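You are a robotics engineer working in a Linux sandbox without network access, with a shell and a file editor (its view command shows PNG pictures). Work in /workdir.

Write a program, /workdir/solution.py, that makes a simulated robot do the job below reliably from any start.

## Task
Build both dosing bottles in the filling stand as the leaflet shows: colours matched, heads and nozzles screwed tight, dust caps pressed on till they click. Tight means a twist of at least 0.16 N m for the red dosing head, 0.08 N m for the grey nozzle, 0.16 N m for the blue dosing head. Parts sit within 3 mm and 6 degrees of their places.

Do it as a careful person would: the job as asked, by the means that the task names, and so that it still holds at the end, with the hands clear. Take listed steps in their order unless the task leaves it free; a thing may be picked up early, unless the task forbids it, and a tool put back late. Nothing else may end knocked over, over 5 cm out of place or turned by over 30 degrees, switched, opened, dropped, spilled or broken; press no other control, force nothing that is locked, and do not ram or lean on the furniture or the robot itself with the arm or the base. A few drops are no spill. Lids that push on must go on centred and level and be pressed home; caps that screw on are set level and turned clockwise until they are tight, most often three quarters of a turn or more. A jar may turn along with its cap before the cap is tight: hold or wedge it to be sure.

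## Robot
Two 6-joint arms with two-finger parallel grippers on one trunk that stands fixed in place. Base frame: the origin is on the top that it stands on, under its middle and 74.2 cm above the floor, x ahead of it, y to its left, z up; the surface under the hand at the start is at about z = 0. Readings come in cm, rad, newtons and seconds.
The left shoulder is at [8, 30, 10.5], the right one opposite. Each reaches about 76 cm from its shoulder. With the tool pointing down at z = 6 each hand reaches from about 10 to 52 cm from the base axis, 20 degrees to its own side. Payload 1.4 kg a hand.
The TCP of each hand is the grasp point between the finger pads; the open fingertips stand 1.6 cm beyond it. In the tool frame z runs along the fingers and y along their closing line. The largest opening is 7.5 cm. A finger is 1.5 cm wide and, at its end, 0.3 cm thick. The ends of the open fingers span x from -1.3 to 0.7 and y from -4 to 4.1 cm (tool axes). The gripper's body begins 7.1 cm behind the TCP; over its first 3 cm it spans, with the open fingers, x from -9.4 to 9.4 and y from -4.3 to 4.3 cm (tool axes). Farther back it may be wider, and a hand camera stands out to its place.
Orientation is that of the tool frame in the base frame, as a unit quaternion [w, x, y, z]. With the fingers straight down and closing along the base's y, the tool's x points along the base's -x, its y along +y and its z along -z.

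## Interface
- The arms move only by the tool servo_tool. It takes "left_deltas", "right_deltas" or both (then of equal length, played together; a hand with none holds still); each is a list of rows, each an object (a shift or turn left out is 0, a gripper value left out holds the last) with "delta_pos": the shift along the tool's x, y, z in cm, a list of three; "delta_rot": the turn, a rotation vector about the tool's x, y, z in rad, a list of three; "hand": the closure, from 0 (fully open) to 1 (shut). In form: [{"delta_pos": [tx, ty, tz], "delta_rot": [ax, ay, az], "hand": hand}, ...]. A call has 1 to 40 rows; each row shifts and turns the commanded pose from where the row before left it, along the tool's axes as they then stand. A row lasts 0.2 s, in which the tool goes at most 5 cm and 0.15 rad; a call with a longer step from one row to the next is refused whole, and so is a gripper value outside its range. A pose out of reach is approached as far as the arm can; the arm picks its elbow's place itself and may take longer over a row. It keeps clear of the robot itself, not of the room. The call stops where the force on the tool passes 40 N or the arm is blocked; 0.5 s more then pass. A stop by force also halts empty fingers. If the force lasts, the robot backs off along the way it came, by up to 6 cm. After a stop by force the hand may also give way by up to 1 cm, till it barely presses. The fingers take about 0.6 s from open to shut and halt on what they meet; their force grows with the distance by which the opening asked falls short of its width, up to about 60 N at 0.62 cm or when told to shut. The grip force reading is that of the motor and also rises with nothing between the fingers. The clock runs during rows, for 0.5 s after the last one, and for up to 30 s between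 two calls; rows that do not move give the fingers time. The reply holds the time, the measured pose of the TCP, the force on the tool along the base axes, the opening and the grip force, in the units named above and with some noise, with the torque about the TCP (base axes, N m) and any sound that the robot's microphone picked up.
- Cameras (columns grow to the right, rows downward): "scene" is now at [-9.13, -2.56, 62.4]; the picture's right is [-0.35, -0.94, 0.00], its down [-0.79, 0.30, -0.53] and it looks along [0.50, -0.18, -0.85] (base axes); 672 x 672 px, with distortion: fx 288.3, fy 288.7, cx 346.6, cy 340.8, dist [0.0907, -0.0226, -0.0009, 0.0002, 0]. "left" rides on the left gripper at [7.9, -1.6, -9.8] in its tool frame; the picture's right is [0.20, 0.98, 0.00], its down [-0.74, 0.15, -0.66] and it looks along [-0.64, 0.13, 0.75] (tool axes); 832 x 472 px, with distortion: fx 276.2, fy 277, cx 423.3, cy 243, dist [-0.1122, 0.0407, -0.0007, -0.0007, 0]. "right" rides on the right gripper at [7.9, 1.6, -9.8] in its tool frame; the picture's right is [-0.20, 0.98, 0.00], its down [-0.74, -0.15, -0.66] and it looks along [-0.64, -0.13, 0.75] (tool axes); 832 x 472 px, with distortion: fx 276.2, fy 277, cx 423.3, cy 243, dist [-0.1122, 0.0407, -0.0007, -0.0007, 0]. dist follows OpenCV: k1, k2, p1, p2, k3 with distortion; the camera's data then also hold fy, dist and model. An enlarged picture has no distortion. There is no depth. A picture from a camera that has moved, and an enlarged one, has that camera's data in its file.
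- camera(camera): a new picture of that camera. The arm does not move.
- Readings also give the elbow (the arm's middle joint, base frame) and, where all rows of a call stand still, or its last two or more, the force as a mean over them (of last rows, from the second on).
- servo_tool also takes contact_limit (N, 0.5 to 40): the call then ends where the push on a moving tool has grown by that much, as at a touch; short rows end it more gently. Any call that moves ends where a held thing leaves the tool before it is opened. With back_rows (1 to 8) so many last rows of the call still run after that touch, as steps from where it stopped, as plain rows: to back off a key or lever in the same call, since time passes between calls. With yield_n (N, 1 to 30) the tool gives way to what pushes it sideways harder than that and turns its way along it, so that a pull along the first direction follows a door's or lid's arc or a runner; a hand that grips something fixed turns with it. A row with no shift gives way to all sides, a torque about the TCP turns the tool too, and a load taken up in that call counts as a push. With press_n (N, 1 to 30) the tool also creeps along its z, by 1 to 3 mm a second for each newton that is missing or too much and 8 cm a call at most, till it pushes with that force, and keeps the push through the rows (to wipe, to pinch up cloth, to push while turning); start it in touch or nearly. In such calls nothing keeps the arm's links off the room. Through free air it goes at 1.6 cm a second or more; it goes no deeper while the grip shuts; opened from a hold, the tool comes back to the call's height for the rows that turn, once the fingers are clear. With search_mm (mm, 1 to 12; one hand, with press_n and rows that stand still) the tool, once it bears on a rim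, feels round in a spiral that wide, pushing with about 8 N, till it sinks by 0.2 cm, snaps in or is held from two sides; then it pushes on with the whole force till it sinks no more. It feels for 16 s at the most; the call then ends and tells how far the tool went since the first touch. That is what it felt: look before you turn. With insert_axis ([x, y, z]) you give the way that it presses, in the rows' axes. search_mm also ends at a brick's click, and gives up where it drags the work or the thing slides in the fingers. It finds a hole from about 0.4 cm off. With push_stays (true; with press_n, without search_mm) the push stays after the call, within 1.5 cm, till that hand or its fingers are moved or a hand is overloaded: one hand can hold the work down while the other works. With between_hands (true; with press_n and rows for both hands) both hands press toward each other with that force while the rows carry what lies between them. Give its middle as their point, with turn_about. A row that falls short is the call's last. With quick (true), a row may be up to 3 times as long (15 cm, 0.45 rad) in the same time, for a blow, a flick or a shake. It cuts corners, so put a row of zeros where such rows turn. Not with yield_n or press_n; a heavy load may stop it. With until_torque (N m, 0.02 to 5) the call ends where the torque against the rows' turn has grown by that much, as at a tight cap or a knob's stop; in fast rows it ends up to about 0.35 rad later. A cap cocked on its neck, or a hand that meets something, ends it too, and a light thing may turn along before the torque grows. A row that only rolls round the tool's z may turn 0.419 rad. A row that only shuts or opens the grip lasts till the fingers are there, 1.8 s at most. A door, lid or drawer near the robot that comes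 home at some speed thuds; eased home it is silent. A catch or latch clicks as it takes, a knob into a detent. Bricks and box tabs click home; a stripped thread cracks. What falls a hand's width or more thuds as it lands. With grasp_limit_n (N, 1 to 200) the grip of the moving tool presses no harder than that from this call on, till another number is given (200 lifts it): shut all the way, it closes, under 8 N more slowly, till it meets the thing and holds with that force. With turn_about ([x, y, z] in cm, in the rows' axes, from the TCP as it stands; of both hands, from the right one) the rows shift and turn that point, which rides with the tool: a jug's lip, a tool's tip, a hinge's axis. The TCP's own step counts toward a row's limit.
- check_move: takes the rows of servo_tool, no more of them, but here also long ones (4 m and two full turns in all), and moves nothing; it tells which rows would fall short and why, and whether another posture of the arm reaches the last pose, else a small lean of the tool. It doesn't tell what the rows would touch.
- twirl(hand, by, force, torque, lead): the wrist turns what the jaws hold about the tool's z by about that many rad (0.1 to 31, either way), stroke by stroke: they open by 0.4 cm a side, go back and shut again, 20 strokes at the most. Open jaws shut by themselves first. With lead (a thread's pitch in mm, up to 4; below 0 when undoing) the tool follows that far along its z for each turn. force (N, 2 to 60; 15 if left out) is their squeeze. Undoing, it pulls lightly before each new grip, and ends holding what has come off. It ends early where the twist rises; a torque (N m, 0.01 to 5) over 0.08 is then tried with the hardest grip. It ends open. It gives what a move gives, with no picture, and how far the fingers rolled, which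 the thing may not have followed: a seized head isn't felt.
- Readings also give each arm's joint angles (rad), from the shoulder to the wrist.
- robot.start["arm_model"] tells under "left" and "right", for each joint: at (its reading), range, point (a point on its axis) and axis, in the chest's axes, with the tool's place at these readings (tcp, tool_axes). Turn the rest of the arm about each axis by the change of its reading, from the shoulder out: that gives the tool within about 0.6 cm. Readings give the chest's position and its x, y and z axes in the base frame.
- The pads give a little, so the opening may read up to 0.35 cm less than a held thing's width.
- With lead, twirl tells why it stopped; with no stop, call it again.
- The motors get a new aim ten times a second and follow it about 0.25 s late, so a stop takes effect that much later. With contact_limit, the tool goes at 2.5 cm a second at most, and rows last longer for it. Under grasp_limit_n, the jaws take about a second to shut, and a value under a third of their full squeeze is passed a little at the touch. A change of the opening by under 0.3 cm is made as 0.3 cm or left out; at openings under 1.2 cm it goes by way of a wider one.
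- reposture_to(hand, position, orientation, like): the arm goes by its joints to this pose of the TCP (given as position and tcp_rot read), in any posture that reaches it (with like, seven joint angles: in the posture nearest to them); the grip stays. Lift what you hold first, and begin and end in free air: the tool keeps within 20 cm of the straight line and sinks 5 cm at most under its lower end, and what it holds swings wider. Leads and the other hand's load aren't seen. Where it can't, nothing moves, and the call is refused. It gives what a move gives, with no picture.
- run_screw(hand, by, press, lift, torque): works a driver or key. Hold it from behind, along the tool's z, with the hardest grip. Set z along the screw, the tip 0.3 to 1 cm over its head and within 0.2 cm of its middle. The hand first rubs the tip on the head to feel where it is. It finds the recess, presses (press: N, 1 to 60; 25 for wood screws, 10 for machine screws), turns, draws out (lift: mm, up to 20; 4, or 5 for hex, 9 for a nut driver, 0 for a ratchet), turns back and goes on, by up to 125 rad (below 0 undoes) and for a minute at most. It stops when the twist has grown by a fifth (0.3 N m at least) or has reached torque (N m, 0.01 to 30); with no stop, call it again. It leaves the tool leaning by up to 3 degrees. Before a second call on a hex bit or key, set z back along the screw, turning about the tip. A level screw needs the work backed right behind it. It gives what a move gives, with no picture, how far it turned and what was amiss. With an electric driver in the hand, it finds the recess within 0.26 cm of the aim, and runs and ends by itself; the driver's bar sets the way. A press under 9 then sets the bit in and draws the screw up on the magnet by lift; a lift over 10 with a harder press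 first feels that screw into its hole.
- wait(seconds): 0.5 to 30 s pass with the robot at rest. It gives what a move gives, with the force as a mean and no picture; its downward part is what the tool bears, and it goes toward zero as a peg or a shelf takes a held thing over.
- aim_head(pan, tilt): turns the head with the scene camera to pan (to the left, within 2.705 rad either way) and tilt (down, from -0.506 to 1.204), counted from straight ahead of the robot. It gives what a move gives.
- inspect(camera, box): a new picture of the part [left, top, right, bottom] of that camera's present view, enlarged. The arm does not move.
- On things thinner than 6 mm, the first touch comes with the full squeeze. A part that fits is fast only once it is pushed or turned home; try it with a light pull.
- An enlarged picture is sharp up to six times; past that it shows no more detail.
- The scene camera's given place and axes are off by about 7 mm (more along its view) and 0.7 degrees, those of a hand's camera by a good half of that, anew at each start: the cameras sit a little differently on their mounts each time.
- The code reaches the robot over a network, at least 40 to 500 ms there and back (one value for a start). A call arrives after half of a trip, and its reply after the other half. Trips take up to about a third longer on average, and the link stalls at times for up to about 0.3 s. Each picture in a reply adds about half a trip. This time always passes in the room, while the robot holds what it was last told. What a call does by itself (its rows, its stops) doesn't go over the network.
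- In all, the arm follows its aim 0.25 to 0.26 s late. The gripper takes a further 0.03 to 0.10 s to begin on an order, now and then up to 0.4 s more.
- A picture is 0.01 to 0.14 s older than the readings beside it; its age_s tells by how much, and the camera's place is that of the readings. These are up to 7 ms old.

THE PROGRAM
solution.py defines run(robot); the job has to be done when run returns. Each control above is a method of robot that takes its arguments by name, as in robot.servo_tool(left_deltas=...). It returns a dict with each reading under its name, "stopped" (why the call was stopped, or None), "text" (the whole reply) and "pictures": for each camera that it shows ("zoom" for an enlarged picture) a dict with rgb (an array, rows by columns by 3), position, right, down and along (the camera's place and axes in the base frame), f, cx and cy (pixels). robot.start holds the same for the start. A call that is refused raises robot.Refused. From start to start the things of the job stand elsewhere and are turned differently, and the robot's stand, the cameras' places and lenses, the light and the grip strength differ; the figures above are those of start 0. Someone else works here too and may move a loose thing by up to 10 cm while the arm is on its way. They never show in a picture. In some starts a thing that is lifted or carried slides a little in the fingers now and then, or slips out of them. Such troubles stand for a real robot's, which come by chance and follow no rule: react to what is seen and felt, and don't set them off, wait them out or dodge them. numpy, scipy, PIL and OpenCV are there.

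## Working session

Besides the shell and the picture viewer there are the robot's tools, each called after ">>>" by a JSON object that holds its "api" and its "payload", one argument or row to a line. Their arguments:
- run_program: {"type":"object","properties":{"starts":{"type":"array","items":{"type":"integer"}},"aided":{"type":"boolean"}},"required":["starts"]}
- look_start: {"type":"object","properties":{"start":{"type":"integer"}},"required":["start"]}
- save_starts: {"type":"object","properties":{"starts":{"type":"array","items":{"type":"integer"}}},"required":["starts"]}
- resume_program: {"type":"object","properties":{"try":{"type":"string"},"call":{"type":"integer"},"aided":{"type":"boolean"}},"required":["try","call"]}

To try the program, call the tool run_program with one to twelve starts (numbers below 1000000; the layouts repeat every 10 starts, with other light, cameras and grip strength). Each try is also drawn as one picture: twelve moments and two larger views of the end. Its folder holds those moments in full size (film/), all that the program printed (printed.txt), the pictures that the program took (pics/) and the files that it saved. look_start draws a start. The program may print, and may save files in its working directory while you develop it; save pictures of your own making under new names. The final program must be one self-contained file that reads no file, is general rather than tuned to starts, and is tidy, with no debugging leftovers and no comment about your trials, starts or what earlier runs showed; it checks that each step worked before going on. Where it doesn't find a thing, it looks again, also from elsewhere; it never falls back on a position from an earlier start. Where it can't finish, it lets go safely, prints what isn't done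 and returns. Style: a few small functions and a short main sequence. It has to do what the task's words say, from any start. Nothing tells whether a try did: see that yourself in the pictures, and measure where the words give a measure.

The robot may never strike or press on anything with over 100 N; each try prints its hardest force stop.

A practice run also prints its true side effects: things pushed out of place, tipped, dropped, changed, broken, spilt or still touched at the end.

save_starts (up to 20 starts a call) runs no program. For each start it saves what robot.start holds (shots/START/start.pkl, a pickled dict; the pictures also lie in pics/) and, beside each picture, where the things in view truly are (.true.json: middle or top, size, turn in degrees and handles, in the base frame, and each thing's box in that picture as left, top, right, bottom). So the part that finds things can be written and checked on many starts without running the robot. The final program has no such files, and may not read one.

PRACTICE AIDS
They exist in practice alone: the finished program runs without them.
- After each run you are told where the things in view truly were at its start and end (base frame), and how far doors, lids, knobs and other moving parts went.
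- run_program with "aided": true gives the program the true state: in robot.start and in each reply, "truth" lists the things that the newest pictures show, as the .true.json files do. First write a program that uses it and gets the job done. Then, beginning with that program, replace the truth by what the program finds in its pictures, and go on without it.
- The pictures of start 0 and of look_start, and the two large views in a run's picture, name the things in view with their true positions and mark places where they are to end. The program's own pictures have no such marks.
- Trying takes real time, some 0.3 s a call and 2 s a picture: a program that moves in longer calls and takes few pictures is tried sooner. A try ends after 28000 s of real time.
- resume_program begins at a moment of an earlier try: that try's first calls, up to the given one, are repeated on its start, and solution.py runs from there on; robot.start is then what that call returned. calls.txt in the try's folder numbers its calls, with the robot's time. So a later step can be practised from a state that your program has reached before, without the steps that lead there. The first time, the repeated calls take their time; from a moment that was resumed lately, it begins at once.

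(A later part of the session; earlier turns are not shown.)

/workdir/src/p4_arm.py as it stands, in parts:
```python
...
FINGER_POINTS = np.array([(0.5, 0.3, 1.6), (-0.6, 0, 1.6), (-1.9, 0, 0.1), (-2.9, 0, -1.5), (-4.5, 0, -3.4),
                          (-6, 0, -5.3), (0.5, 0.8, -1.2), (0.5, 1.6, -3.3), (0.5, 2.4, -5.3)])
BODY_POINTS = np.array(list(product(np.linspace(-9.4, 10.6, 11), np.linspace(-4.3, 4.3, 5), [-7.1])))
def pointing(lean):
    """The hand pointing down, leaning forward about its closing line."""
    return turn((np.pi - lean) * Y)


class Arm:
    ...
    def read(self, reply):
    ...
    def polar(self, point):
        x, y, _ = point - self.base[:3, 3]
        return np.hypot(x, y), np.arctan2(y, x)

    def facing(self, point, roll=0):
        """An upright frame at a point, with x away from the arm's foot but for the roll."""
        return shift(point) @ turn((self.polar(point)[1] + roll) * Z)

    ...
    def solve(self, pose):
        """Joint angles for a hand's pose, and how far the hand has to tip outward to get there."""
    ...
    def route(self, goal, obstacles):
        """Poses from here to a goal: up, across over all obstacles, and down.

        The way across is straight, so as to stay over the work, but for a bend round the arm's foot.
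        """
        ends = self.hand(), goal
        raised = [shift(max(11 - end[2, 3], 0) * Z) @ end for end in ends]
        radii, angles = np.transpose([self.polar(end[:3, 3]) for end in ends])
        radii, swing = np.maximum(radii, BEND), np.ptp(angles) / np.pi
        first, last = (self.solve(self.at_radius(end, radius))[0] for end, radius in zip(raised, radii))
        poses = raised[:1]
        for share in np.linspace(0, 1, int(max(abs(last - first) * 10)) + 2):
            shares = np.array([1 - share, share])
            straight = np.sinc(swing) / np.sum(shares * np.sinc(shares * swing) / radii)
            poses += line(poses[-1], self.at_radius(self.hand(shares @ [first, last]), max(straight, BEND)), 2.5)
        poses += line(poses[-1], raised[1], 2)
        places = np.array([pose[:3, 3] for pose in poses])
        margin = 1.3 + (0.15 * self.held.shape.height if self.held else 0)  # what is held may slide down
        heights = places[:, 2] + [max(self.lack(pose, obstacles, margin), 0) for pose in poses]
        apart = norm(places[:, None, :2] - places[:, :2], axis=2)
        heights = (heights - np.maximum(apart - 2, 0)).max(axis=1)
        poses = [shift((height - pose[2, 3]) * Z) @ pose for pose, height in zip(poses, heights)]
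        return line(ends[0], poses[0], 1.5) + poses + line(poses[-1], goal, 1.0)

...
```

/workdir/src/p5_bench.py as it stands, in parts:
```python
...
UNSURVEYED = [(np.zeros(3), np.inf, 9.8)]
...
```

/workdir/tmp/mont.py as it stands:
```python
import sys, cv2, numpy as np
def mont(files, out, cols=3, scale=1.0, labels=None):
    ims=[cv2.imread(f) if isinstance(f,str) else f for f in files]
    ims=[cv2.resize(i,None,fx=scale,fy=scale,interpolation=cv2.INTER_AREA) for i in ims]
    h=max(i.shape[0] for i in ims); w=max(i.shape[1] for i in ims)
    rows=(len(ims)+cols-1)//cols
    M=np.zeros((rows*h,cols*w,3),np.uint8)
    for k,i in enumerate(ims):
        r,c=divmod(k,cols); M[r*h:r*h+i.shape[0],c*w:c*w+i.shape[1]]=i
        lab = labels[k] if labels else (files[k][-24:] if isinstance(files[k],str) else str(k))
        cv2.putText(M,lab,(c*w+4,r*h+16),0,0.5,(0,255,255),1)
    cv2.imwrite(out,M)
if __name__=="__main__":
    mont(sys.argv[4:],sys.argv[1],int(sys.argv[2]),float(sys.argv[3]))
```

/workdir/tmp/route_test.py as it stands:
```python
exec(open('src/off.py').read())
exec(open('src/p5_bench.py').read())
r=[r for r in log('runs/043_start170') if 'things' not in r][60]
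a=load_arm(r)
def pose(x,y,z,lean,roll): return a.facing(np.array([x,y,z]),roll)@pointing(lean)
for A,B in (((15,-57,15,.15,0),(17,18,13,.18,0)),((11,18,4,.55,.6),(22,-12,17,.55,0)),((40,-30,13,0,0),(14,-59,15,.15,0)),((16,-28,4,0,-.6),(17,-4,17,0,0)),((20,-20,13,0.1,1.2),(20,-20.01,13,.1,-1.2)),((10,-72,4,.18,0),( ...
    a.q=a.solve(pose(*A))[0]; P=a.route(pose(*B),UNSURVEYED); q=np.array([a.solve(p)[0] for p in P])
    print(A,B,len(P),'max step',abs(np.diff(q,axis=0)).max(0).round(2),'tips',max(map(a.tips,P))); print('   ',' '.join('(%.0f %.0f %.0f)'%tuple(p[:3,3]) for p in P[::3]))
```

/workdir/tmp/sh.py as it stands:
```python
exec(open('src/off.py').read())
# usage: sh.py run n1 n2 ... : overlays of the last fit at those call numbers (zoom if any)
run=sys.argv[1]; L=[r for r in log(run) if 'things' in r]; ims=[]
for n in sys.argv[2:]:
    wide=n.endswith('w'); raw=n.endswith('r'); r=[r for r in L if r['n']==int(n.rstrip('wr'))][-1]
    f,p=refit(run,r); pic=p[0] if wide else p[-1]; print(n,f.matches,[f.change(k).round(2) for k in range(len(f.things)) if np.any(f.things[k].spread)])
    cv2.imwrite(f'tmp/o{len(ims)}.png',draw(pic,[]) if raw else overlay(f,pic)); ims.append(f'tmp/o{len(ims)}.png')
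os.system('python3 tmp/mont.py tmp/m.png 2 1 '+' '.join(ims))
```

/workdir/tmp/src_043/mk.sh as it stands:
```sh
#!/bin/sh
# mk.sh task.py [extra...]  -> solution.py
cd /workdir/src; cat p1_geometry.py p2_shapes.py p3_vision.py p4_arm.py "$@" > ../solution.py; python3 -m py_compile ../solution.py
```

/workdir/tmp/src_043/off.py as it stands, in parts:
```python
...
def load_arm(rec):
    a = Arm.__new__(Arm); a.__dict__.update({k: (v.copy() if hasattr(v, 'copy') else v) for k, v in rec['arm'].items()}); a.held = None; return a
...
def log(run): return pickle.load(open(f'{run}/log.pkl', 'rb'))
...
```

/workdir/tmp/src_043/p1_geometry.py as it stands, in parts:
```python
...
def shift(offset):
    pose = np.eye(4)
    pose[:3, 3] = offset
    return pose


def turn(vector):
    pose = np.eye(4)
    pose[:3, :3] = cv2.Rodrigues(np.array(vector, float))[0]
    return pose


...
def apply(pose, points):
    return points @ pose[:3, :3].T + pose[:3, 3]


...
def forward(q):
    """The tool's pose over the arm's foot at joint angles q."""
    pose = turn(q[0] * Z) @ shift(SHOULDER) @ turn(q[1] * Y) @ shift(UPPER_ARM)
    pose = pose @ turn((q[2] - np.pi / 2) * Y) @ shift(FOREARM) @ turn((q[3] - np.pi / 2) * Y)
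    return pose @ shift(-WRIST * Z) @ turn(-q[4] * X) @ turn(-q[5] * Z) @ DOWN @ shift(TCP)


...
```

```bash
cd /workdir && sed -i 's/int(max(abs(last - first) \* 10)) + 2/int(max(abs(last - first)) \/ 0.18) + 2/; s/max(straight, BEND)), 2.5)/max(straight, BEND)), 2)/' src/p4_arm.py && python3 tmp/route_test.py && python3 - <<'E'
exec(open('/workdir/src/off.py').read())
exec(open('/workdir/src/p5_bench.py').read())
r=[r for r in log('/workdir/runs/043_start170') if 'things' not in r][60]
a=load_arm(r)
def pose(x,y,z,lean,roll): return a.facing(np.array([x,y,z]),roll)@pointing(lean)
a.q=a.solve(pose(15,-57,15,.15,0))[0]; P=a.route(pose(17,18,13,.18,0),UNSURVEYED)
for p in P[-14:]: q,t=a.solve(p); print(p[:3,3].round(1), q.round(2), t, a.polar(p[:3,3])[0].round(1))
E
```

```text
(15, -57, 15, 0.15, 0) (17, 18, 13, 0.18, 0) 53 max step [0.1  0.15 0.27 0.11 0.   0.01] tips 0.09
    (15 -57 15) (15 -55 15) (15 -49 15) (16 -43 16) (19 -40 16) (21 -36 16) (23 -32 16) (24 -28 16) (23 -24 16) (21 -20 15) (18 -16 15) (16 -13 14) (16 -8 14) (16 -3 14) (17 3 13) (17 9 13) (17 14 13) (17 18 13)
(11, 18, 4, 0.55, 0.6) (22, -12, 17, 0.55, 0) 32 max step [0.04 0.07 0.1  0.06 0.02 0.04] tips 0.0
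    (11 18 5) (11 18 10) (11 18 13) (12 15 13) (14 10 14) (15 6 15) (17 1 17) (19 -4 18) (20 -7 18) (21 -10 18) (22 -12 17)
(40, -30, 13, 0, 0) (14, -59, 15, 0.15, 0) 30 max step [0.06 0.04 0.06 0.02 0.   0.  ] tips 0.0
    (40 -30 13) (39 -31 13) (36 -35 13) (33 -38 14) (30 -42 14) (27 -45 14) (24 -48 14) (21 -51 15) (18 -55 15) (14 -59 15)
(16, -28, 4, 0, -0.6) (17, -4, 17, 0, 0) 37 max step [0.06 0.08 0.06 0.06 0.   0.03] tips 0.0
    (16 -28 5) (16 -28 10) (16 -28 13) (22 -28 13) (23 -26 13) (23 -24 13) (22 -22 14) (21 -20 15) (21 -17 16) (20 -14 16) (19 -10 17) (18 -6 17) (17 -4 17)
(20, -20, 13, 0.1, 1.2) (20, -20.01, 13, 0.1, -1.2) 41 max step [0.01 0.04 0.02 0.02 0.   0.06] tips 0.0
    (20 -20 13) (21 -19 13) (21 -20 13) (21 -20 13) (21 -20 13) (21 -20 13) (21 -20 13) (21 -19 13) (21 -19 13) (21 -19 13) (21 -19 13) (21 -19 13) (21 -19 13) (20 -20 13)
(10, -72, 4, 0.18, 0) (20, -43, 19, 0.18, 0) 29 max step [0.06 0.1  0.16 0.08 0.   0.  ] tips 0.0
    (10 -72 5) (10 -72 10) (10 -72 13) (11 -69 13) (13 -64 14) (14 -60 16) (16 -55 17) (18 -50 19) (19 -45 19) (20 -43 19)
(5, -72, 14, 0.18, 0) (3, 10, 14, 0.18, 0) 66 max step [0.09 0.13 0.23 0.1  0.   0.02] tips 0.0
    (5 -72 14) (5 -70 14) (6 -65 14) (7 -59 14) (8 -53 14) (9 -48 14) (11 -44 14) (15 -43 14) (18 -40 15) (21 -37 15) (23 -33 15) (24 -29 15) (23 -25 15) (22 -21 15) (19 -18 15) (16 -15 14) (13 -13 14) (8 -12 14) (7 -7 14) (6 -1 14) (4 4 14) (3 10 14)
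[16.4 -2.6 13.5] [ 1.23 -0.08  1.83  1.07 -0.01 -0.01] 0.0 27.2
[16.5 -0.7 13.5] [ 1.25 -0.01  1.76  1.06 -0.01 -0.  ] 0.0 29.0
[16.5  1.2 13.4] [ 1.27  0.06  1.7   1.06 -0.01  0.  ] 0.0 30.8
[16.6  3.  13.4] [ 1.28  0.13  1.62  1.07 -0.01  0.  ] 0.0 32.6
[16.6  4.9 13.3] [ 1.3   0.2   1.54  1.08 -0.01  0.  ] 0.0 34.4
[16.7  6.8 13.3] [ 1.31  0.27  1.46  1.09 -0.01  0.  ] 0.0 36.2
[16.7  8.6 13.3] [ 1.32  0.34  1.36  1.11 -0.01  0.  ] 0.0 38.0
[16.8 10.5 13.2] [ 1.33  0.42  1.25  1.14 -0.01 -0.  ] 0.0 39.9
[16.8 12.4 13.2] [ 1.34  0.5   1.13  1.18 -0.01 -0.01] 0.0 41.7
[16.9 14.3 13.1] [ 1.35  0.59  0.99  1.23 -0.01 -0.01] 0.0 43.5
[16.9 16.1 13.1] [ 1.36  0.7   0.81  1.29 -0.01 -0.02] 0.0 45.4
[17. 18. 13.] [ 1.36  0.85  0.55  1.41 -0.01 -0.02] 0.0 47.2
[17. 18. 13.] [ 1.36  0.85  0.55  1.41 -0.01 -0.02] 0.09 47.2
[17. 18. 13.] [ 1.36  0.85  0.56  1.4  -0.01 -0.02] 0.09 47.2
```

```bash
cd /workdir && sh src/mk.sh p5_bench.py p6_job.py debug.py && awk 'length>120' src/p*.py
```

```text
(no output)
```

>>> {"api": "run_program", "payload": {
  "starts": [190,191,194,195,196,198],
  "aided": true
}}

```text
start 190: the program ran to its end; ended at 1999 s after 1114 calls; force stops 0; side effects: none; picture: runs/048_start190/film.png
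truly, at the start (base frame, cm): filling stand middle [23.2, -17.7, 1.4], turned -76.0 degrees; iron oxide bottle middle [17.3, 16.9, 5.0], turned -91.0 degrees; pin guide middle [10.5, 4.9, 1.5], turned -91.0 degrees; dosing pin middle [17.4, 10.9, 3.0], turned -91.0 degrees; hanger collar middle [10.7, 16.9, 0.8], turned -91.0 degrees; cobalt oxide bottle middle [23.9, -55.3, 5.0], turned -88.0 degrees; pin guide middle [16.9, -43.6, 1.5], turned -88.0 degrees; dosing pin middle [23.9, -49.4, 3.0], turned -88.0 degrees; hanger collar middle [17.3, -55.6, 0.8], turned -88.0 degrees; red dosing head middle [17.1, -1.1, 3.1], turned 89.0 degrees; grey nozzle middle [10.5, -1.1, 1.7], turned 89.0 degrees; red dust cap middle [10.6, 10.9, 2.5], turned 89.0 degrees; blue dosing head middle [23.3, -37.4, 3.1], turned 92.0 degrees; grey nozzle middle [16.7, -37.6, 1.7], turned 92.0 degrees; blue dust cap middle [17.1, -49.6, 2.5], turned 92.0 degrees; towel middle [32.5, 38.2, 1.7], its own corners [[28.6, 30.9, 0.1], [24.9, 40.5, 0.1], [29.6, 52.8, 0.1], [45.9, 35.1, 0.1]], 34% lying open
truly, at the end (base frame, cm): filling stand middle [23.2, -17.7, 1.4], turned -77.0 degrees; iron oxide bottle middle [22.0, -12.2, 5.4], turned 24.0 degrees; hanger collar middle [22.0, -12.2, 11.2], turned 115.0 degrees; cobalt oxide bottle middle [24.5, -23.2, 5.4], turned -35.0 degrees; hanger collar middle [24.5, -23.2, 11.2], turned -118.0 degrees; red dosing head middle [22.0, -12.2, 11.5], turned -150.0 degrees; red dust cap middle [22.0, -12.2, 13.8], turned 54.0 degrees; blue dosing head middle [24.5, -23.2, 11.5], turned 127.0 degrees; blue dust cap middle [24.5, -23.2, 13.8], turned 177.0 degrees; beige head tray middle [20.4, -46.5, 1.0], turned -88.0 degrees; towel middle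 [32.5, 38.2, 1.7], its own corners [[28.6, 30.9, 0.1], [24.9, 40.5, 0.1], [29.6, 52.8, 0.1], [45.9, 35.1, 0.1]], 34% lying open; blue lab t-shirt middle [23.5, -97.1, 3.9], its own corners (two of the hem, then the upper outer ends) [[37.1, -101.5, 0.0], [23.5, -98.9, -0.1], [32.1, -89.4, 0.1], [30.5, -105.0, -0.1]], the middle of its top edge [9.5, -96.2, 0.7], 13% lying open; dosing bottle leaflet middle [46.2, -27.6, 13.3], turned -73.0 degrees
blue bottle: the nozzle is not where it was

start 191: the program ran to its end; ended at 2076 s after 1228 calls; force stops 0; side effects: none; picture: runs/048_start191/film.png
truly, at the start (base frame, cm): filling stand middle [17.4, 1.5, 1.4], turned -111.0 degrees; iron oxide bottle middle [23.7, 38.0, 5.0], turned -87.0 degrees; pin guide middle [17.8, 25.6, 1.5], turned -87.0 degrees; dosing pin middle [24.3, 32.0, 3.0], turned -87.0 degrees; hanger collar middle [17.1, 37.6, 0.8], turned -87.0 degrees; cobalt oxide bottle middle [22.3, -34.3, 5.0], turned -90.0 degrees; pin guide middle [15.7, -22.2, 1.5], turned -90.0 degrees; dosing pin middle [22.5, -28.3, 3.0], turned -90.0 degrees; red dosing head middle [24.7, 20.0, 3.1], turned 93.0 degrees; grey nozzle middle [18.2, 19.7, 1.7], turned 93.0 degrees; red dust cap middle [17.5, 31.6, 2.5], turned 93.0 degrees; blue dosing head middle [22.4, -16.3, 3.1], turned 90.0 degrees; grey nozzle middle [15.8, -16.2, 1.7], turned 90.0 degrees; blue dust cap middle [15.7, -28.2, 2.5], turned 90.0 degrees; grey head tray middle [21.0, 28.8, 1.0], turned -87.0 degrees; beige head tray middle [19.1, -25.2, 1.0], turned -90.0 degrees
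truly, at the end (base frame, cm): filling stand middle [17.4, 1.5, 1.4], turned -111.0 degrees; iron oxide bottle middle [19.3, 6.7, 5.4], turned -172.0 degrees; hanger collar middle [19.3, 6.7, 11.2], turned -12.0 degrees; cobalt oxide bottle middle [15.5, -3.8, 5.4], turned 75.0 degrees; hanger collar middle [15.5, -3.7, 11.2], turned -70.0 degrees; red dosing head middle [19.3, 6.7, 11.5], turned 60.0 degrees; red dust cap middle [19.3, 6.7, 13.8], turned -4.0 degrees; blue dosing head middle [15.5, -3.8, 11.5], turned -171.0 degrees; grey nozzle middle [15.5, -3.8, 14.3], turned 7.0 degrees; blue dust cap middle [15.5, -3.8, 13.8], turned -179.0 degrees; towel middle [32.5, 58.2, 1.7], its own corners [[28.6, 50.9, 0.1], [24.9, 60.5, 0.1], [29.6, 72.8, 0.1], [45.9, 55.1, 0.1]], 34% lying open; blue lab t-shirt middle [23.5, -77.1, 3.9], its own corners (two of the hem, then the upper outer ends) [[37.1, -81.5, 0.0], [23.5, -78.9, -0.1], [32.1, -69.4, 0.1], [30.5, -85.0, -0.1]], the middle of its top edge [9.5, -76.2, 0.7], 13% lying open; grey head tray middle [21.0, 28.8, 1.0], turned -87.0 degrees; beige head tray middle [19.2, -25.3, 1.0], turned -90.0 degrees

start 194: the program ran to its end; ended at 1546 s after 953 calls; force stops 0; side effects: none; picture: runs/048_start194/film.png
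truly, at the start (base frame, cm): filling stand middle [19.5, -36.3, 1.4], turned -101.0 degrees; iron oxide bottle middle [20.8, -1.9, 5.0], turned -89.0 degrees; pin guide middle [14.5, -14.0, 1.5], turned -89.0 degrees; dosing pin middle [21.2, -7.9, 3.0], turned -89.0 degrees; hanger collar middle [14.2, -2.0, 0.8], turned -89.0 degrees; cobalt oxide bottle middle [18.2, -74.8, 5.0], turned -97.0 degrees; pin guide middle [13.1, -62.1, 1.5], turned -97.0 degrees; dosing pin middle [19.1, -68.9, 3.0], turned -97.0 degrees; hanger collar middle [11.6, -74.0, 0.8], turned -97.0 degrees; red dosing head middle [21.3, -19.9, 3.1], turned 91.0 degrees; grey nozzle middle [14.7, -20.0, 1.7], turned 91.0 degrees; red dust cap middle [14.4, -8.0, 2.5], turned 91.0 degrees; blue dosing head middle [20.4, -57.0, 3.1], turned 83.0 degrees; grey nozzle middle [13.8, -56.1, 1.7], turned 83.0 degrees; blue dust cap middle [12.4, -68.0, 2.5], turned 83.0 degrees; towel middle [32.5, 18.2, 1.7], its own corners [[28.6, 10.9, 0.1], [24.9, 20.5, 0.1], [29.6, 32.8, 0.1], [45.9, 15.1, 0.1]], 34% lying open
truly, at the end (base frame, cm): filling stand middle [19.5, -36.3, 1.4], turned -101.0 degrees; iron oxide bottle middle [20.5, -30.9, 5.4], turned -116.0 degrees; hanger collar middle [20.5, -31.0, 11.2], turned 30.0 degrees; cobalt oxide bottle middle [18.4, -41.8, 5.4], turned -108.0 degrees; hanger collar middle [18.4, -41.8, 11.2], turned 179.0 degrees; red dosing head middle [20.5, -30.9, 11.5], turned 128.0 degrees; red dust cap middle [20.5, -30.9, 13.8], turned 13.0 degrees; blue dosing head middle [18.4, -41.8, 11.5], turned 39.0 degrees; blue dust cap middle [18.4, -41.8, 13.8], turned 117.0 degrees; beige head tray middle [16.1, -65.5, 1.0], turned -97.0 degrees; dosing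 bottle leaflet middle [43.9, -40.9, 13.3], turned -97.0 degrees

start 195: the program ran to its end; ended at 1759 s after 953 calls; force stops 0; side effects: none; picture: runs/048_start195/film.png
truly, at the start (base frame, cm): filling stand middle [23.9, -30.3, 1.4], turned -94.0 degrees; iron oxide bottle middle [17.3, 8.0, 5.0], turned -87.0 degrees; pin guide middle [11.3, -4.3, 1.5], turned -87.0 degrees; dosing pin middle [17.8, 2.0, 3.0], turned -87.0 degrees; hanger collar middle [10.7, 7.7, 0.8], turned -87.0 degrees; cobalt oxide bottle middle [21.8, -65.8, 5.0], turned -97.0 degrees; pin guide middle [16.6, -53.2, 1.5], turned -97.0 degrees; dosing pin middle [22.7, -59.9, 3.0], turned -97.0 degrees; hanger collar middle [15.3, -65.1, 0.8], turned -97.0 degrees; red dosing head middle [18.2, -10.0, 3.1], turned 93.0 degrees; grey nozzle middle [11.6, -10.3, 1.7], turned 93.0 degrees; red dust cap middle [11.0, 1.7, 2.5], turned 93.0 degrees; blue dosing head middle [23.9, -48.0, 3.1], turned 83.0 degrees; grey nozzle middle [17.3, -47.2, 1.7], turned 83.0 degrees; blue dust cap middle [16.0, -59.1, 2.5], turned 83.0 degrees; towel middle [32.5, 28.2, 1.7], its own corners [[28.6, 20.9, 0.1], [24.9, 30.5, 0.1], [29.6, 42.8, 0.1], [45.9, 25.1, 0.1]], 34% lying open
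truly, at the end (base frame, cm): filling stand middle [23.9, -30.3, 1.4], turned -94.0 degrees; iron oxide bottle middle [24.3, -24.7, 5.4], turned 159.0 degrees; hanger collar middle [24.3, -24.7, 11.2], turned 92.0 degrees; cobalt oxide bottle middle [23.5, -35.9, 5.4], turned 54.0 degrees; hanger collar middle [23.5, -35.9, 11.2], turned -161.0 degrees; red dosing head middle [24.3, -24.7, 11.5], turned -6.0 degrees; red dust cap middle [24.3, -24.7, 13.8], turned 27.0 degrees; blue dosing head middle [23.5, -35.9, 11.5], turned -147.0 degrees; blue dust cap middle [23.5, -35.9, 13.8], turned 136.0 degrees; beige head tray middle [19.6, -56.5, 1.0], turned -97.0 degrees; towel middle [32.5, 28.2, 1.7], its own corners [[28.6, 20.9, 0.1], [24.9, 30.5, 0.1], [29.6, 42.8, 0.1], [45.9, 25.1, 0.1]], 34% lying open; dosing bottle leaflet middle [46.8, -36.5, 13.3], turned -90.0 degrees

start 196: the program ran to its end; ended at 1600 s after 1004 calls; force stops 0; side effects: none; picture: runs/048_start196/film.png
truly, at the start (base frame, cm): filling stand middle [23.3, -28.9, 1.4], turned -91.0 degrees; iron oxide bottle middle [23.7, 5.9, 5.0], turned -98.0 degrees; pin guide middle [15.5, -5.1, 1.5], turned -98.0 degrees; dosing pin middle [23.1, -0.1, 3.0], turned -98.0 degrees; hanger collar middle [17.2, 6.8, 0.8], turned -98.0 degrees; cobalt oxide bottle middle [21.1, -63.5, 5.0], turned -88.0 degrees; pin guide middle [14.0, -51.8, 1.5], turned -88.0 degrees; dosing pin middle [21.0, -57.5, 3.0], turned -88.0 degrees; hanger collar middle [14.5, -63.8, 0.8], turned -88.0 degrees; red dosing head middle [21.2, -11.9, 3.1], turned 82.0 degrees; grey nozzle middle [14.6, -11.0, 1.7], turned 82.0 degrees; red dust cap middle [16.4, 0.9, 2.5],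 turned 82.0 degrees; blue dosing head middle [20.4, -45.5, 3.1], turned 92.0 degrees; grey nozzle middle [13.8, -45.8, 1.7], turned 92.0 degrees; blue dust cap middle [14.2, -57.8, 2.5], turned 92.0 degrees; towel middle [32.5, 28.2, 1.7], its own corners [[28.6, 20.9, 0.1], [24.9, 30.5, 0.1], [29.6, 42.8, 0.1], [45.9, 25.1, 0.1]], 34% lying open
truly, at the end (base frame, cm): filling stand middle [23.3, -28.9, 1.4], turned -92.0 degrees; iron oxide bottle middle [23.5, -23.2, 5.4], turned -143.0 degrees; hanger collar middle [23.5, -23.2, 11.2], turned 72.0 degrees; cobalt oxide bottle middle [23.2, -34.6, 5.4], turned -104.0 degrees; hanger collar middle [23.1, -34.6, 11.2], turned 170.0 degrees; red dosing head middle [23.5, -23.2, 11.5], turned 51.0 degrees; red dust cap middle [23.5, -23.2, 13.8], turned 33.0 degrees; blue dosing head middle [23.2, -34.6, 11.5], turned 63.0 degrees; blue dust cap middle [23.2, -34.6, 13.8], turned 151.0 degrees; beige head tray middle [17.5, -54.7, 1.0], turned -88.0 degrees; towel middle [32.5, 28.2, 1.7], its own corners [[28.6, 20.9, 0.1], [24.9, 30.5, 0.1], [29.6, 42.8, 0.1], [45.9, 25.1, 0.1]], 34% lying open
blue bottle: the cap or its place cannot be made out

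start 198: the program ran to its end; ended at 1557 s after 1022 calls; force stops 0; side effects: none; picture: runs/048_start198/film.png
truly, at the start (base frame, cm): filling stand middle [20.1, -37.6, 1.4], turned -85.0 degrees; iron oxide bottle middle [20.0, -1.3, 5.0], turned -84.0 degrees; pin guide middle [14.6, -13.9, 1.5], turned -84.0 degrees; dosing pin middle [20.8, -7.2, 3.0], turned -84.0 degrees; hanger collar middle [13.4, -1.9, 0.8], turned -84.0 degrees; cobalt oxide bottle middle [16.6, -72.2, 5.0], turned -90.0 degrees; pin guide middle [9.9, -60.3, 1.5], turned -90.0 degrees; dosing pin middle [16.7, -66.2, 3.0], turned -90.0 degrees; hanger collar middle [10.0, -72.3, 0.8], turned -90.0 degrees; red dosing head middle [21.8, -19.2, 3.1], turned 96.0 degrees; grey nozzle middle [15.2, -19.8, 1.7], turned 96.0 degrees; red dust cap middle [14.0, -7.9, 2.5], turned 96.0 degrees; blue dosing head middle [16.4, -54.2, 3.1], turned 90.0 degrees; grey nozzle middle [9.8, -54.3, 1.7], turned 90.0 degrees; blue dust cap middle [9.9, -66.3, 2.5], turned 90.0 degrees; dosing bottle leaflet middle [46.6, -31.8, 13.3], turned -100.0 degrees
truly, at the end (base frame, cm): filling stand middle [20.1, -37.6, 1.4], turned -85.0 degrees; iron oxide bottle middle [19.7, -32.0, 5.4], turned -145.0 degrees; hanger collar middle [19.8, -32.0, 11.2], turned 128.0 degrees; cobalt oxide bottle middle [20.6, -43.2, 5.4], turned 8.0 degrees; hanger collar middle [20.6, -43.2, 11.2], turned -165.0 degrees; red dosing head middle [19.7, -32.0, 11.5], turned 86.0 degrees; red dust cap middle [19.7, -32.0, 13.8], turned 17.0 degrees; blue dosing head middle [20.6, -43.2, 11.5], turned 178.0 degrees; blue dust cap middle [20.6, -43.2, 13.8], turned 131.0 degrees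; beige head tray middle [13.3, -63.3, 1.0], turned -90.0 degrees; dosing bottle leaflet middle [46.6, -31.8, 13.3], turned -100.0 degrees
```

```bash
cd /workdir && cat > tmp/leaf.py <<'E'
exec(open('src/off.py').read())
LEAF={0:(46.2,-27.6,-73),1:(49.4,7.5,-78),2:(47.5,-32.4,-93),3:(44.6,-28.7,-90),4:(43.9,-40.9,-97),5:(46.8,-36.5,-90),6:(45.4,-25.2,-98),7:(50.3,-33.5,-88),8:(46.6,-31.8,-100),9:(46.4,-32.1,-93)}
PTS=np.vstack([BODY_POINTS,BODY_POINTS-3*Z,[(x,y,-17) for x in(-9.4,9) for y in(-4,4)]]+[(FINGER_POINTS+3.75*Y)*[1,s,1] for s in(1,-1)])
def clear(pose,L,slope=0.5):
    f=shift([L[0],L[1],0])@turn(np.radians(L[2]+90)*Z); p=apply(inv(f)@pose,PTS)
    d=(-9.65+slope*p[:,2]-p[:,0])/np.hypot(1,slope); out=np.hypot(np.maximum(abs(p[:,1])-21,0),np.maximum(p[:,2]-26.5,0))
    return np.where(out>0,np.hypot(np.maximum(d,0),out),d).min()
for run in sorted(glob.glob(sys.argv[1])):
    s=int(run.split('start')[1]); L=LEAF[s%10]; w=[]
    for r in log(run):
        if 'path' in r:
            P=[r['foot']@forward(q) for q in r['path']]; c=[clear(p,L) for p in P]; k=np.argmin(c); w.append((c[k],r['n'],r['side'][0],P[k][:3,3].round()))
    w.sort(key=lambda x:x[0]); out=[]
    for x in w:
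        if all(abs(x[1]-o[1])>6 for o in out): out.append(x)
        if len(out)==4: break
    print(s,' | '.join('%.1f n%d %s %s'%x for x in out))
E
python3 tmp/leaf.py 'runs/048*'; grep -n -B12 -A25 "TROUBLE in look_at_stack" runs/048_start196/log.txt | cut -c1-250
```

```text
190 4.7 n88 r [ 25. -16.  12.] | 5.6 n43 r [ 28. -17.  13.] | 6.2 n420 r [ 22. -12.   9.] | 6.2 n73 r [ 24. -12.  13.]
191 5.1 n5 l [31. 29. 14.] | 7.2 n468 l [24. 20.  2.] | 8.4 n393 l [24. 31.  4.] | 8.5 n475 l [24. 20.  5.]
194 4.4 n1 r [ 31. -29.  13.] | 8.6 n439 r [ 19. -59.   3.] | 9.8 n88 r [ 23. -36.  13.] | 10.9 n69 r [ 24. -37.  13.]
195 8.5 n73 r [ 28. -28.  13.] | 8.5 n43 r [ 28. -34.  13.] | 8.7 n439 r [ 25. -24.   9.] | 8.7 n88 r [ 26. -31.  12.]
196 6.3 n88 r [ 26. -29.  12.] | 6.4 n531 r [ 25. -34.   9.] | 7.0 n73 r [ 27. -26.  13.] | 7.0 n43 r [ 28. -32.  13.]
198 5.6 n1 r [ 31. -29.  13.] | 8.9 n543 r [ 22. -43.   9.] | 9.5 n532 r [ 22. -44.  10.] | 9.6 n88 r [ 22. -39.  12.]
669- 916 1468.2    glide  miss [-0.05  0.01  0.06] tcp [ 15.75 -58.2    7.07] F [ 0.1 -1.3  0.4] Mz 0.01 open 5.45
670- 917 1470.6    glide  miss [-0.03  0.05  0.07] tcp [ 15.78 -58.15   3.53] F [-0.8  0.6  0.1] Mz -0.03 open 5.45
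671- 919 1470.6 fit cap 0.96 [ 0.07 -0.04 -0.01] [ 0.3 -0.1] | fingers 0.82 cam [-0.002  0.02  -0.024 -0.001 -0.    -0.   ]
672- 919 1470.6    sight None [ 15.96 -58.39   0.37] tcp [ 15.78 -58.15   3.54] F [-0.8  0.6  0.1] Mz -0.03 open 5.45 | cap d[ 0.22 -0.19] z0.4 t0 y92.0
673- 920 1472.7    glide  miss [-0.06  0.01  0.04] tcp [ 15.81 -58.14   2.99] F [-1.1 -0.1  1.5] Mz 0.00 open 5.45
674- 921 1473.5    settle miss [-0.08  0.03 -0.02]
675- 922 1475.5    grip tcp [ 15.8  -58.1    2.93] F [-0.2 -0.5 -0.1] Mz -0.01 open 3.04
676- 923 1477.7    glide  miss [-0.06  0.19 -0.28] tcp [ 15.73 -57.92   5.15] F [ 0.3 -0.6 -1. ] Mz 0.01 open 3.04 foot 2.59
677- 923 1477.7 >> insert blue cap
678- 926 1484.6    glide  miss [-0.   -0.01 -0.11] tcp [ 23.16 -34.65  19.31] F [-0.9 -0.5  0.7] Mz -0.02 open 3.04 foot 16.75
679- 929 1485.4 fit cap 0.96 [ 0.01 -0.    0.02] [0.1 0.3] | nozzle* 0.30 [0.04 0.05 0.  ] [-0.4  0.5] | stand 0.94 | cap* 0.86 [-0.08  0.03  0.  ] [-0.5  0.2] | fingers 0.93 cam [-0.009  0.027 -0.019 -0.001  0.    -0.001]
680- 929 1485.4 fit cap 0.96 [ 0.01 -0.    0.02] [0.1 0.4] | nozzle* 0.30 [0.04 0.05 0.  ] [-0.4  0.5] | stand 0.94 | cap* 0.86 [-0.08  0.03  0.  ] [-0.5  0.2] | fingers 0.93 cam [-0.009  0.027 -0.019 -0.001  0.    -0.001]
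681: 929 1485.4 !! TROUBLE in look_at_stack the cap or its place cannot be made out
682- 929 1485.4 !! TROUBLE in insert the cap or its place cannot be made out
683- 929 1485.4 >> free_hand
684- 931 1493.5    glide  miss [-0.02  0.06  0.05] tcp [ 15.82 -58.03   4.98] F [-0.5  0.4  0.6] Mz 0.01 open 3.04 foot 2.42
685- 936 1498.3    settle miss [0.03 0.01 0.06]
686- 937 1500.7    glide  miss [ 0.06 -0.01  0.07] tcp [ 15.91 -58.09   3.  ] F [0.  0.2 0.5] Mz -0.01 open 3.04 foot 0.45
687- 940 1504.7    glide  miss [-0.07  0.12 -0.16] tcp [ 15.85 -57.98   4.72] F [ 0.3  0.6 -0.7] Mz 0.01 open 5.54
688- 943 1512.6    glide  miss [ 0.52  0.14 -0.09] tcp [ 17.02 -29.87  20.19] F [ 0.4 -0.3  0.4] Mz -0.05 open 7.50
689- 944 1514.0    glide  miss [ 0.02 -0.   -0.03] tcp [ 16.52 -30.01  18.75] F [0.  0.9 0.6] Mz 0.04 open 7.50
690- 945 1514.0 fit stand 0.93 | cap* 0.63 [-0.05  0.06 -0.01] [-0.4 -0.2] | nozzle* 0.50 [0.07 0.09 0.  ] [-0.2  0. ] | fingers 0.92 cam [ 0.055  0.064  0.009 -0.002  0.002  0.002]
691- 945 1514.0    follow_stand [ 23.3   -29.13    0.      0.     -0.     -1.538]
692- 948 1521.0    glide  miss [-0.02 -0.03  0.11] tcp [ 17.95 -54.72  14.94] F [0.7 0.8 1.4] Mz -0.02 open 7.50
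693- 949 1522.4    glide  miss [ 0.06 -0.06 -0.05] tcp [ 18.03 -54.75  13.28] F [ 1.1 -1.3  0.4] Mz 0.01 open 7.50
694- 953 1528.5    glide  miss [-0.12  0.08 -0.07] tcp [ 17.15 -55.9   14.77] F [ 0.1 -2.2  1. ] Mz 0.00 open 7.50
695- 954 1529.9    glide  miss [-0.1  -0.06  0.  ] tcp [ 17.18 -56.04  13.34] F [ 0.2 -1.   0.8] Mz -0.02 open 7.50
696- 958 1538.3    glide  miss [-0.    0.17 -0.06] tcp [ 19.42 -54.7   14.78] F [ 1.4 -1.6  0.5] Mz 0.01 open 7.50
697- 959 1539.7    glide  miss [0.08 0.06 0.04] tcp [ 19.5  -54.81  13.38] F [ 0.4 -1.4  0.3] Mz 0.02 open 7.50
698- 960 1539.7    survey holder [ 22.7 -57.8] cap [ 16.  -58.4]
699- 960 1539.7 >> pick blue cap
700- 961 1539.7    choose_grip [0.18 0.  ]
701- 963 1546.3    glide  miss [-0.03 -0.04  0.07] tcp [ 15.89 -58.24   8.03] F [ 1.2 -0.9  1.8] Mz -0.03 open 5.52
702- 965 1546.3 fit cap 0.97 [ 0.04  0.01 -0.01] [ 0.2 -0.2] | fingers 0.91 cam [ 0.002  0.017 -0.018 -0.    -0.    -0.   ]
703- 965 1546.3    sight None [ 16.04 -58.43   0.39] tcp [ 15.88 -58.24   8.06] F [ 1.2 -0.9  1.8] Mz -0.03 open 5.52 | cap d[ 0.33 -0.14] z0.4 t0 y92.0
704- 966 1548.1    glide  miss [0.02 0.02 0.04] tcp [ 15.97 -58.16   7.1 ] F [-0.5  0.5  0.3] Mz 0.05 open 5.52
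705- 967 1550.5    glide  miss [-0.06 -0.06  0.01] tcp [ 15.89 -58.24   3.48] F [ 0.7 -0.1  0.2] Mz 0.01 open 5.52
706- 969 1550.5 fit cap 0.97 [ 0.07 -0.08 -0.01] [ 0.2 -0.1] | fingers 0.76 cam [-0.001  0.02  -0.026 -0.    -0.    -0.   ]
```

```bash
cd /workdir && python3 - <<'E'
import glob,re,collections,numpy as np
D=collections.defaultdict(list)
for f in sorted(glob.glob('runs/04[3-8]*/log.txt')):
    L=open(f).read().split('\n')
    for i,l in enumerate(L):
        if ' look_at_stack' in l and ' fit ' in L[i-1] or 'is_seated' in l and ' fit ' in L[i-1]:
            parts=L[i-1].split(' fit ')[1].split(' | ')
            m=[float(p.split()[1]) for p in parts]
            D[('seat ' if 'is_seated' in l else 'look ')+parts[0].split()[0]].append((m[0],m[1],m[2],f[5:17]))
for k,v in D.items():
    a=np.array([x[:3] for x in v]); print(k,len(v),'part',np.percentile(a[:,0],[0,2,10,50]).round(2),'stack',np.percentile(a[:,1],[0,2,10,50]).round(2),'stand',np.percentile(a[:,2],[0,2,10,50]).round(2), [x for x in v if x[1]<0.36 and 'bottle' not in k and 'look' in k][:5])
E
python3 tmp/sh.py runs/048_start196 929 2 1 2>&1 | tail -3
```

```text
look bottle 102 part [0.32 0.34 0.43 0.74] stack [0. 0. 0. 0.] stand [0.5  0.58 0.67 0.79] []
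seat bottle 46 part [0.44 0.58 0.72 0.78] stack [0. 0. 0. 0.] stand [0.56 0.58 0.68 0.82] []
look guide 98 part [0.31 0.8  0.84 0.88] stack [0.68 0.68 0.71 0.77] stand [0.47 0.68 0.75 0.94] []
seat guide 46 part [0.8  0.81 0.86 0.88] stack [0.59 0.61 0.7  0.8 ] stand [0.65 0.67 0.8  0.98] []
look pin 90 part [0.39 0.59 0.8  0.9 ] stack [0.54 0.56 0.6  0.66] stand [0.58 0.59 0.68 0.88] []
seat pin 46 part [0.46 0.46 0.81 0.86] stack [0.58 0.58 0.62 0.68] stand [0.45 0.55 0.64 0.86] []
look head 90 part [0.47 0.73 0.77 0.81] stack [0.48 0.51 0.55 0.63] stand [0.43 0.47 0.58 0.78] []
seat head 46 part [0.66 0.67 0.68 0.72] stack [0.37 0.37 0.55 0.72] stand [0.49 0.54 0.62 0.73] []
look collar 92 part [0.74 0.79 0.86 0.91] stack [0.48 0.5  0.58 0.65] stand [0.5  0.52 0.6  0.92] []
seat collar 46 part [0.81 0.83 0.87 0.95] stack [0.61 0.67 0.74 0.8 ] stand [0.65 0.75 0.86 0.98] []
look nozzle 88 part [0.26 0.3  0.35 0.8 ] stack [0.35 0.35 0.42 0.51] stand [0.41 0.48 0.57 0.76] [(0.35, 0.35, 0.85, '043_start171'), (0.84, 0.35, 0.76, '043_start173'), (0.35, 0.35, 0.69, '048_start195')]
seat nozzle 46 part [0.54 0.59 0.64 0.75] stack [0.4  0.43 0.49 0.59] stand [0.45 0.5  0.55 0.72] []
look cap 95 part [0.83 0.87 0.92 0.96] stack [0.3  0.43 0.46 0.58] stand [0.32 0.43 0.55 0.87] [(0.96, 0.3, 0.94, '048_start196')]
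seat cap 46 part [0.88 0.89 0.92 0.94] stack [0.58 0.64 0.68 0.74] stand [0.65 0.65 0.74 0.92] []
    wide=n.endswith('w'); raw=n.endswith('r'); r=[r for r in L if r['n']==int(n.rstrip('wr'))][-1]
                                                 ~~~~~~~~~~~~~~~~~~~~~~~~~~~~~~~~~~~~~~~~~~~~~^^^^
IndexError: list index out of range
```

```bash
cd /workdir && cat tmp/sh.py; for f in runs/04[3-8]*/log.txt; do awk -v f=${f:5:12} '$3=="fit" && $5<0.42 && /fingers/ && $4!="stand" && NF>22 {print f, $0}' $f | cut -c1-170; done | head -60
```

```text
exec(open('src/off.py').read())
# usage: sh.py run n1 n2 ... : overlays of the last fit at those call numbers (zoom if any)
run=sys.argv[1]; L=[r for r in log(run) if 'things' in r]; ims=[]
for n in sys.argv[2:]:
    wide=n.endswith('w'); raw=n.endswith('r'); r=[r for r in L if r['n']==int(n.rstrip('wr'))][-1]
    f,p=refit(run,r); pic=p[0] if wide else p[-1]; print(n,f.matches,[f.change(k).round(2) for k in range(len(f.things)) if np.any(f.things[k].spread)])
    cv2.imwrite(f'tmp/o{len(ims)}.png',draw(pic,[]) if raw else overlay(f,pic)); ims.append(f'tmp/o{len(ims)}.png')
os.system('python3 tmp/mont.py tmp/m.png 2 1 '+' '.join(ims))
043_start170  180  299.8 fit bottle 0.34 [-0.33  0.05  0.04] [0.6 3.4] | nothing 0.00 [0. 0. 0.] [0. 0.] | stand 0.82 | bottle 0.72 [ 0.01 -0.08 -0.02] [-0.3  0.1] | fing
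043_start170  727  987.6 fit nozzle 0.26 [-0.63  0.04 -0.84] [-0.1 19.3] | collar* 0.62 [-0.02  0.01 -0.01] [-0.5 -0.2] | stand 0.82 | collar* 0.57 [ 0.06 -0.01  0.01] [-
043_start170  846 1199.9 fit nozzle 0.32 [-0.03  0.01 -0.87] [-0.1 -3.7] | collar* 0.59 [ 0.01  0.02 -0.01] [-0.2  0.1] | stand 1.00 | nozzle* 0.56 [ 0.02  0.09 -0.01] [-
043_start171  804 1594.0 fit nozzle 0.35 [-0.23 -0.02 -0.79] [0.2 1.6] | collar* 0.35 [0.05 0.01 0.  ] [-0.3 -0.1] | stand 0.85 | collar* 0.63 [-0.03  0.    0.01] [0.3 0.
043_start173  181  344.8 fit bottle 0.39 [-0.11  0.01 -0.03] [0.2 1.6] | nothing 0.00 [-0. -0. -0.] [-0. -0.] | stand 0.73 | nothing 0.00 [-0. -0. -0.] [-0. -0.] | finger
043_start173  322  524.2 fit pin 0.39 [-0.04 -0.04  0.23] [0.3 2.4] | guide* 0.60 [-0.01 -0.1   0.02] [-0.4 -0.4] | stand 0.84 | guide* 0.68 [-0.02  0.01  0.  ] [ 0.  -0.
043_start175  173  389.6 fit bottle 0.37 [-0.2   0.02 -0.06] [0.4 3.1] | nothing 0.00 [-0. -0. -0.] [-0. -0.] | stand 0.86 | nothing 0.00 [-0. -0. -0.] [-0. -0.] | finger
043_start175  208  447.0 fit bottle 0.40 [-0.17  0.05 -0.06] [0.9 2.9] | nothing 0.00 [-0. -0. -0.] [-0. -0.] | stand 0.90 | bottle 0.65 [-0.03 -0.04  0.  ] [0.1 0.5] | f
043_start175  640 1229.3 fit nozzle 0.36 [-0.68  0.14  0.36] [  0.1 -45.4] | collar* 0.66 [ 0.06  0.03 -0.02] [-0.7 -0.3] | stand 0.94 | collar* 0.59 [ 0.09 -0.    0.  ] 
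043_start175  761 1479.4 fit nozzle 0.40 [-0.72  0.12  0.62] [ -0.2 -43.4] | collar* 0.55 [ 0.11  0.01 -0.  ] [-0.2 -0. ] | stand 0.78 | nozzle* 0.67 [0.05 0.08 0.  ] [-0
043_start177  191  314.2 fit bottle 0.32 [-0.33  0.07  0.01] [0.7 3.9] | nothing 0.00 [-0. -0. -0.] [-0. -0.] | stand 0.80 | bottle 0.69 [-0.01 -0.1   0.  ] [-0.1  0.3] |
043_start179  177  293.1 fit bottle 0.33 [-0.31  0.03  0.01] [0.4 4. ] | nothing 0.00 [0. 0. 0.] [0. 0.] | stand 0.96 | bottle 0.69 [-0.02 -0.04  0.01] [0.2 0.5] | finger
043_start181  351  518.3 fit guide 0.31 [-0.33  0.01 -1.02] [-0.2  3.4] | bottle 0.70 [ 0.02 -0.01  0.  ] [ 0.2 -0.2] | stand 0.75 | guide* 0.76 [-0.03 -0.07 -0.  ] [ 0.1
043_start181  755 1153.3 fit nozzle 0.29 [-0.01  0.   -1.08] [0.1 3.3] | collar* 0.51 [-0.05 -0.04 -0.  ] [-0.4 -0.1] | stand 0.85 | collar* 0.72 [-0.1   0.06  0.02] [0.2
043_start181  877 1375.2 fit nozzle 0.35 [-0.03  0.02 -0.8 ] [-0.  -6.4] | collar* 0.46 [-0.05  0.05  0.01] [ 0.1 -0.2] | stand 0.73 | nozzle* 0.44 [-0.02 -0.03 -0.  ] [0
044_start161  975 1415.3 fit nozzle 0.38 [ 0.04 -0.01 -0.33] [ -0.1 -44.6] | collar* 0.46 [0.04 0.02 0.01] [-0.2  0.2] | stand 0.50 | collar* 0.69 [0.04 0.05 0.02] [-0.2 
045_start183  146  286.3 fit bottle 0.35 [-0.29  0.07 -0.  ] [0.6 3.5] | nothing 0.00 [-0. -0. -0.] [-0. -0.] | stand 0.79 | nothing 0.00 [-0. -0. -0.] [-0. -0.] | finger
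045_start183  778 1357.1 fit nozzle 0.40 [-0.06  0.01 -1.21] [-0.1 -0.7] | collar* 0.48 [-0.04  0.02 -0.  ] [-0.4  0.1] | stand 0.82 | nozzle* 0.63 [-0.08 -0.03  0.  ] [-
048_start191  822 1400.0 fit nozzle 0.30 [ 0.11 -0.02 -0.74] [ -0.3 -18.3] | collar* 0.55 [-0.04 -0.04  0.01] [-0.  -0.1] | stand 0.90 | collar* 0.69 [-0.03 -0.05  0.02] 
048_start191  825 1403.1 fit nozzle 0.35 [-0.06 -0.02 -0.92] [-0.2 -0.3] | collar* 0.49 [-0.05 -0.05  0.01] [-0.1 -0. ] | stand 0.87 | collar* 0.65 [-0.03 -0.03  0.02] [ 
048_start191  960 1664.4 fit nozzle 0.34 [ 0.19  0.01 -0.7 ] [ -0.  -32.1] | collar* 0.49 [ 0.02 -0.02 -0.  ] [ 0.2 -0.4] | stand 0.52 | nozzle* 0.35 [-0.05 -0.03 -0.  ] 
048_start195  763 1398.5 fit nozzle 0.35 [-0.49  0.06  0.37] [ -0.6 -35. ] | collar* 0.35 [ 0.1  -0.03 -0.  ] [-0.3  0.1] | stand 0.69 | nozzle* 0.72 [ 0.02  0.04 -0.  ] 
048_start195  766 1401.9 fit nozzle 0.33 [ 0.03  0.01 -0.65] [ -0.1 -25.4] | collar* 0.50 [ 0.09  0.   -0.01] [-0.1  0.2] | stand 0.74 | nozzle* 0.73 [0.02 0.04 0.  ] [-0
048_start196  195  313.4 fit bottle 0.40 [-0.15  0.02 -0.07] [0.3 2.7] | nothing 0.00 [-0. -0. -0.] [-0. -0.] | stand 0.92 | bottle 0.62 [-0.01 -0.05  0.02] [0.2 0.5] | f
```

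```bash
cd /workdir && python3 - <<'E'
import glob,re,collections,numpy as np
D=collections.defaultdict(list); S=[]
for f in sorted(glob.glob('runs/0[34]*/log.txt')):
    if int(f[5:8])<37: continue
    L=open(f).read().split('\n')
    for i,l in enumerate(L):
        if ' look_at_stack' in l and ' fit ' in L[i-1] and ' fit ' in L[i-2]:
            P=[L[i-k].split(' fit ')[1].split(' | ') for k in (2,1)]
            m=[[float(p.split()[1]) for p in parts] for parts in P]
            k=int(m[1][0]>m[0][0]+0.06); kind=P[0][0].split()[0]
            D[kind].append(m[k][:3])
            if k or m[0][0]<0.55: S.append((f[5:17],l.split()[0],k,P[0][0],P[1][0],'TROUBLE' in l))
for k,v in D.items():
    a=np.array(v); print(k,len(v),'part',np.percentile(a[:,0],[0,1,5,50]).round(2),'stack',np.percentile(a[:,1],[0,1,5,50]).round(2),'stand',np.percentile(a[:,2],[0,1,5,50]).round(2))
for s in S: print(*s)
E
```

```text
bottle 256 part [0.62 0.67 0.7  0.75] stack [0. 0. 0. 0.] stand [0.5  0.57 0.65 0.8 ]
guide 266 part [0.78 0.8  0.82 0.88] stack [0.06 0.07 0.67 0.77] stand [0.04 0.07 0.58 0.94]
pin 215 part [0.76 0.77 0.84 0.9 ] stack [0.54 0.56 0.6  0.68] stand [0.33 0.54 0.62 0.88]
head 206 part [0.69 0.72 0.74 0.8 ] stack [0.48 0.5  0.54 0.64] stand [0.31 0.34 0.49 0.78]
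collar 195 part [0.74 0.77 0.81 0.91] stack [0.47 0.49 0.54 0.64] stand [0.46 0.52 0.58 0.91]
nozzle 191 part [0.69 0.7  0.75 0.8 ] stack [0.04 0.08 0.39 0.51] stand [0.01 0.14 0.5  0.75]
cap 200 part [0.85 0.86 0.89 0.96] stack [0.3  0.42 0.47 0.61] stand [0.26 0.39 0.49 0.86]
037_start116 279 1 guide 0.82 [-0.01 -0.    0.03] [-0.   1.3] guide 0.90 [ 0.01 -0.    0.01] [-0.1  2.5] False
037_start117 298 1 pin 0.83 [-0.04 -0.01 -0.03] [ 1.  -0.5] pin 0.91 [-0.06 -0.01 -0.02] [ 1.1 -0.6] False
037_start117 642 1 nozzle 0.73 [-0.03  0.01  0.03] [-0.2 -0.1] nozzle 0.80 [-0.04  0.01  0.05] [-0.4 -0.4] False
037_start122 329 1 pin 0.86 [-0.   -0.   -0.02] [ 0.8 -0.4] pin 0.93 [-0.01 -0.   -0.01] [ 0.9 -0.4] False
038_start132 302 1 pin 0.85 [ 0. -0. -0.] [-0.1  0. ] pin 0.91 [-0.01  0.    0.01] [-0.1 -0.3] False
038_start132 331 1 pin 0.68 [-0.04  0.01  0.04] [-0.5  1.4] pin 0.86 [ 0.07 -0.01 -0.11] [0.1 5.4] False
038_start134 180 1 bottle 0.36 [ 0.1  -0.   -0.31] [-0.3  0.1] bottle 0.77 [-0.01  0.01 -1.36] [-0.4 -1.3] False
041_start150 202 1 bottle 0.26 [ 0.09 -0.03 -0.01] [ 0.9 -1.2] bottle 0.77 [ 0.17 -0.04 -1.46] [ 0.5 -0.1] False
041_start160 344 1 guide 0.82 [0.07 0.02 0.07] [ 0.3 -0.2] guide 0.90 [0.06 0.02 0.08] [ 0.8 -0.7] True
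042_start160 595 1 pin 0.77 [0.06 0.03 0.17] [0.4 1.1] pin 0.90 [0.19 0.01 0.01] [0.9 4.2] False
042_start161 1140 1 collar 0.90 [ 0.12  0.   -0.03] [-0.  -0.5] collar 0.99 [ 0.17  0.01 -0.09] [-0.  -1.2] False
043_start176 455 1 head 0.72 [ 0.    0.   -0.06] [-0.2  1.6] head 0.79 [ 0.01  0.   -0.08] [-0.2  2.1] False
045_start182 656 1 nozzle 0.74 [-0.08 -0.01  0.  ] [ 0.3 -0. ] nozzle 0.82 [-0.11  0.    0.03] [ 0.6 -0.5] False
048_start198 331 1 pin 0.68 [ 0.04  0.02 -0.02] [ 1.1 -0.1] pin 0.83 [ 0.11  0.01 -0.08] [1.8 0.6] False
```

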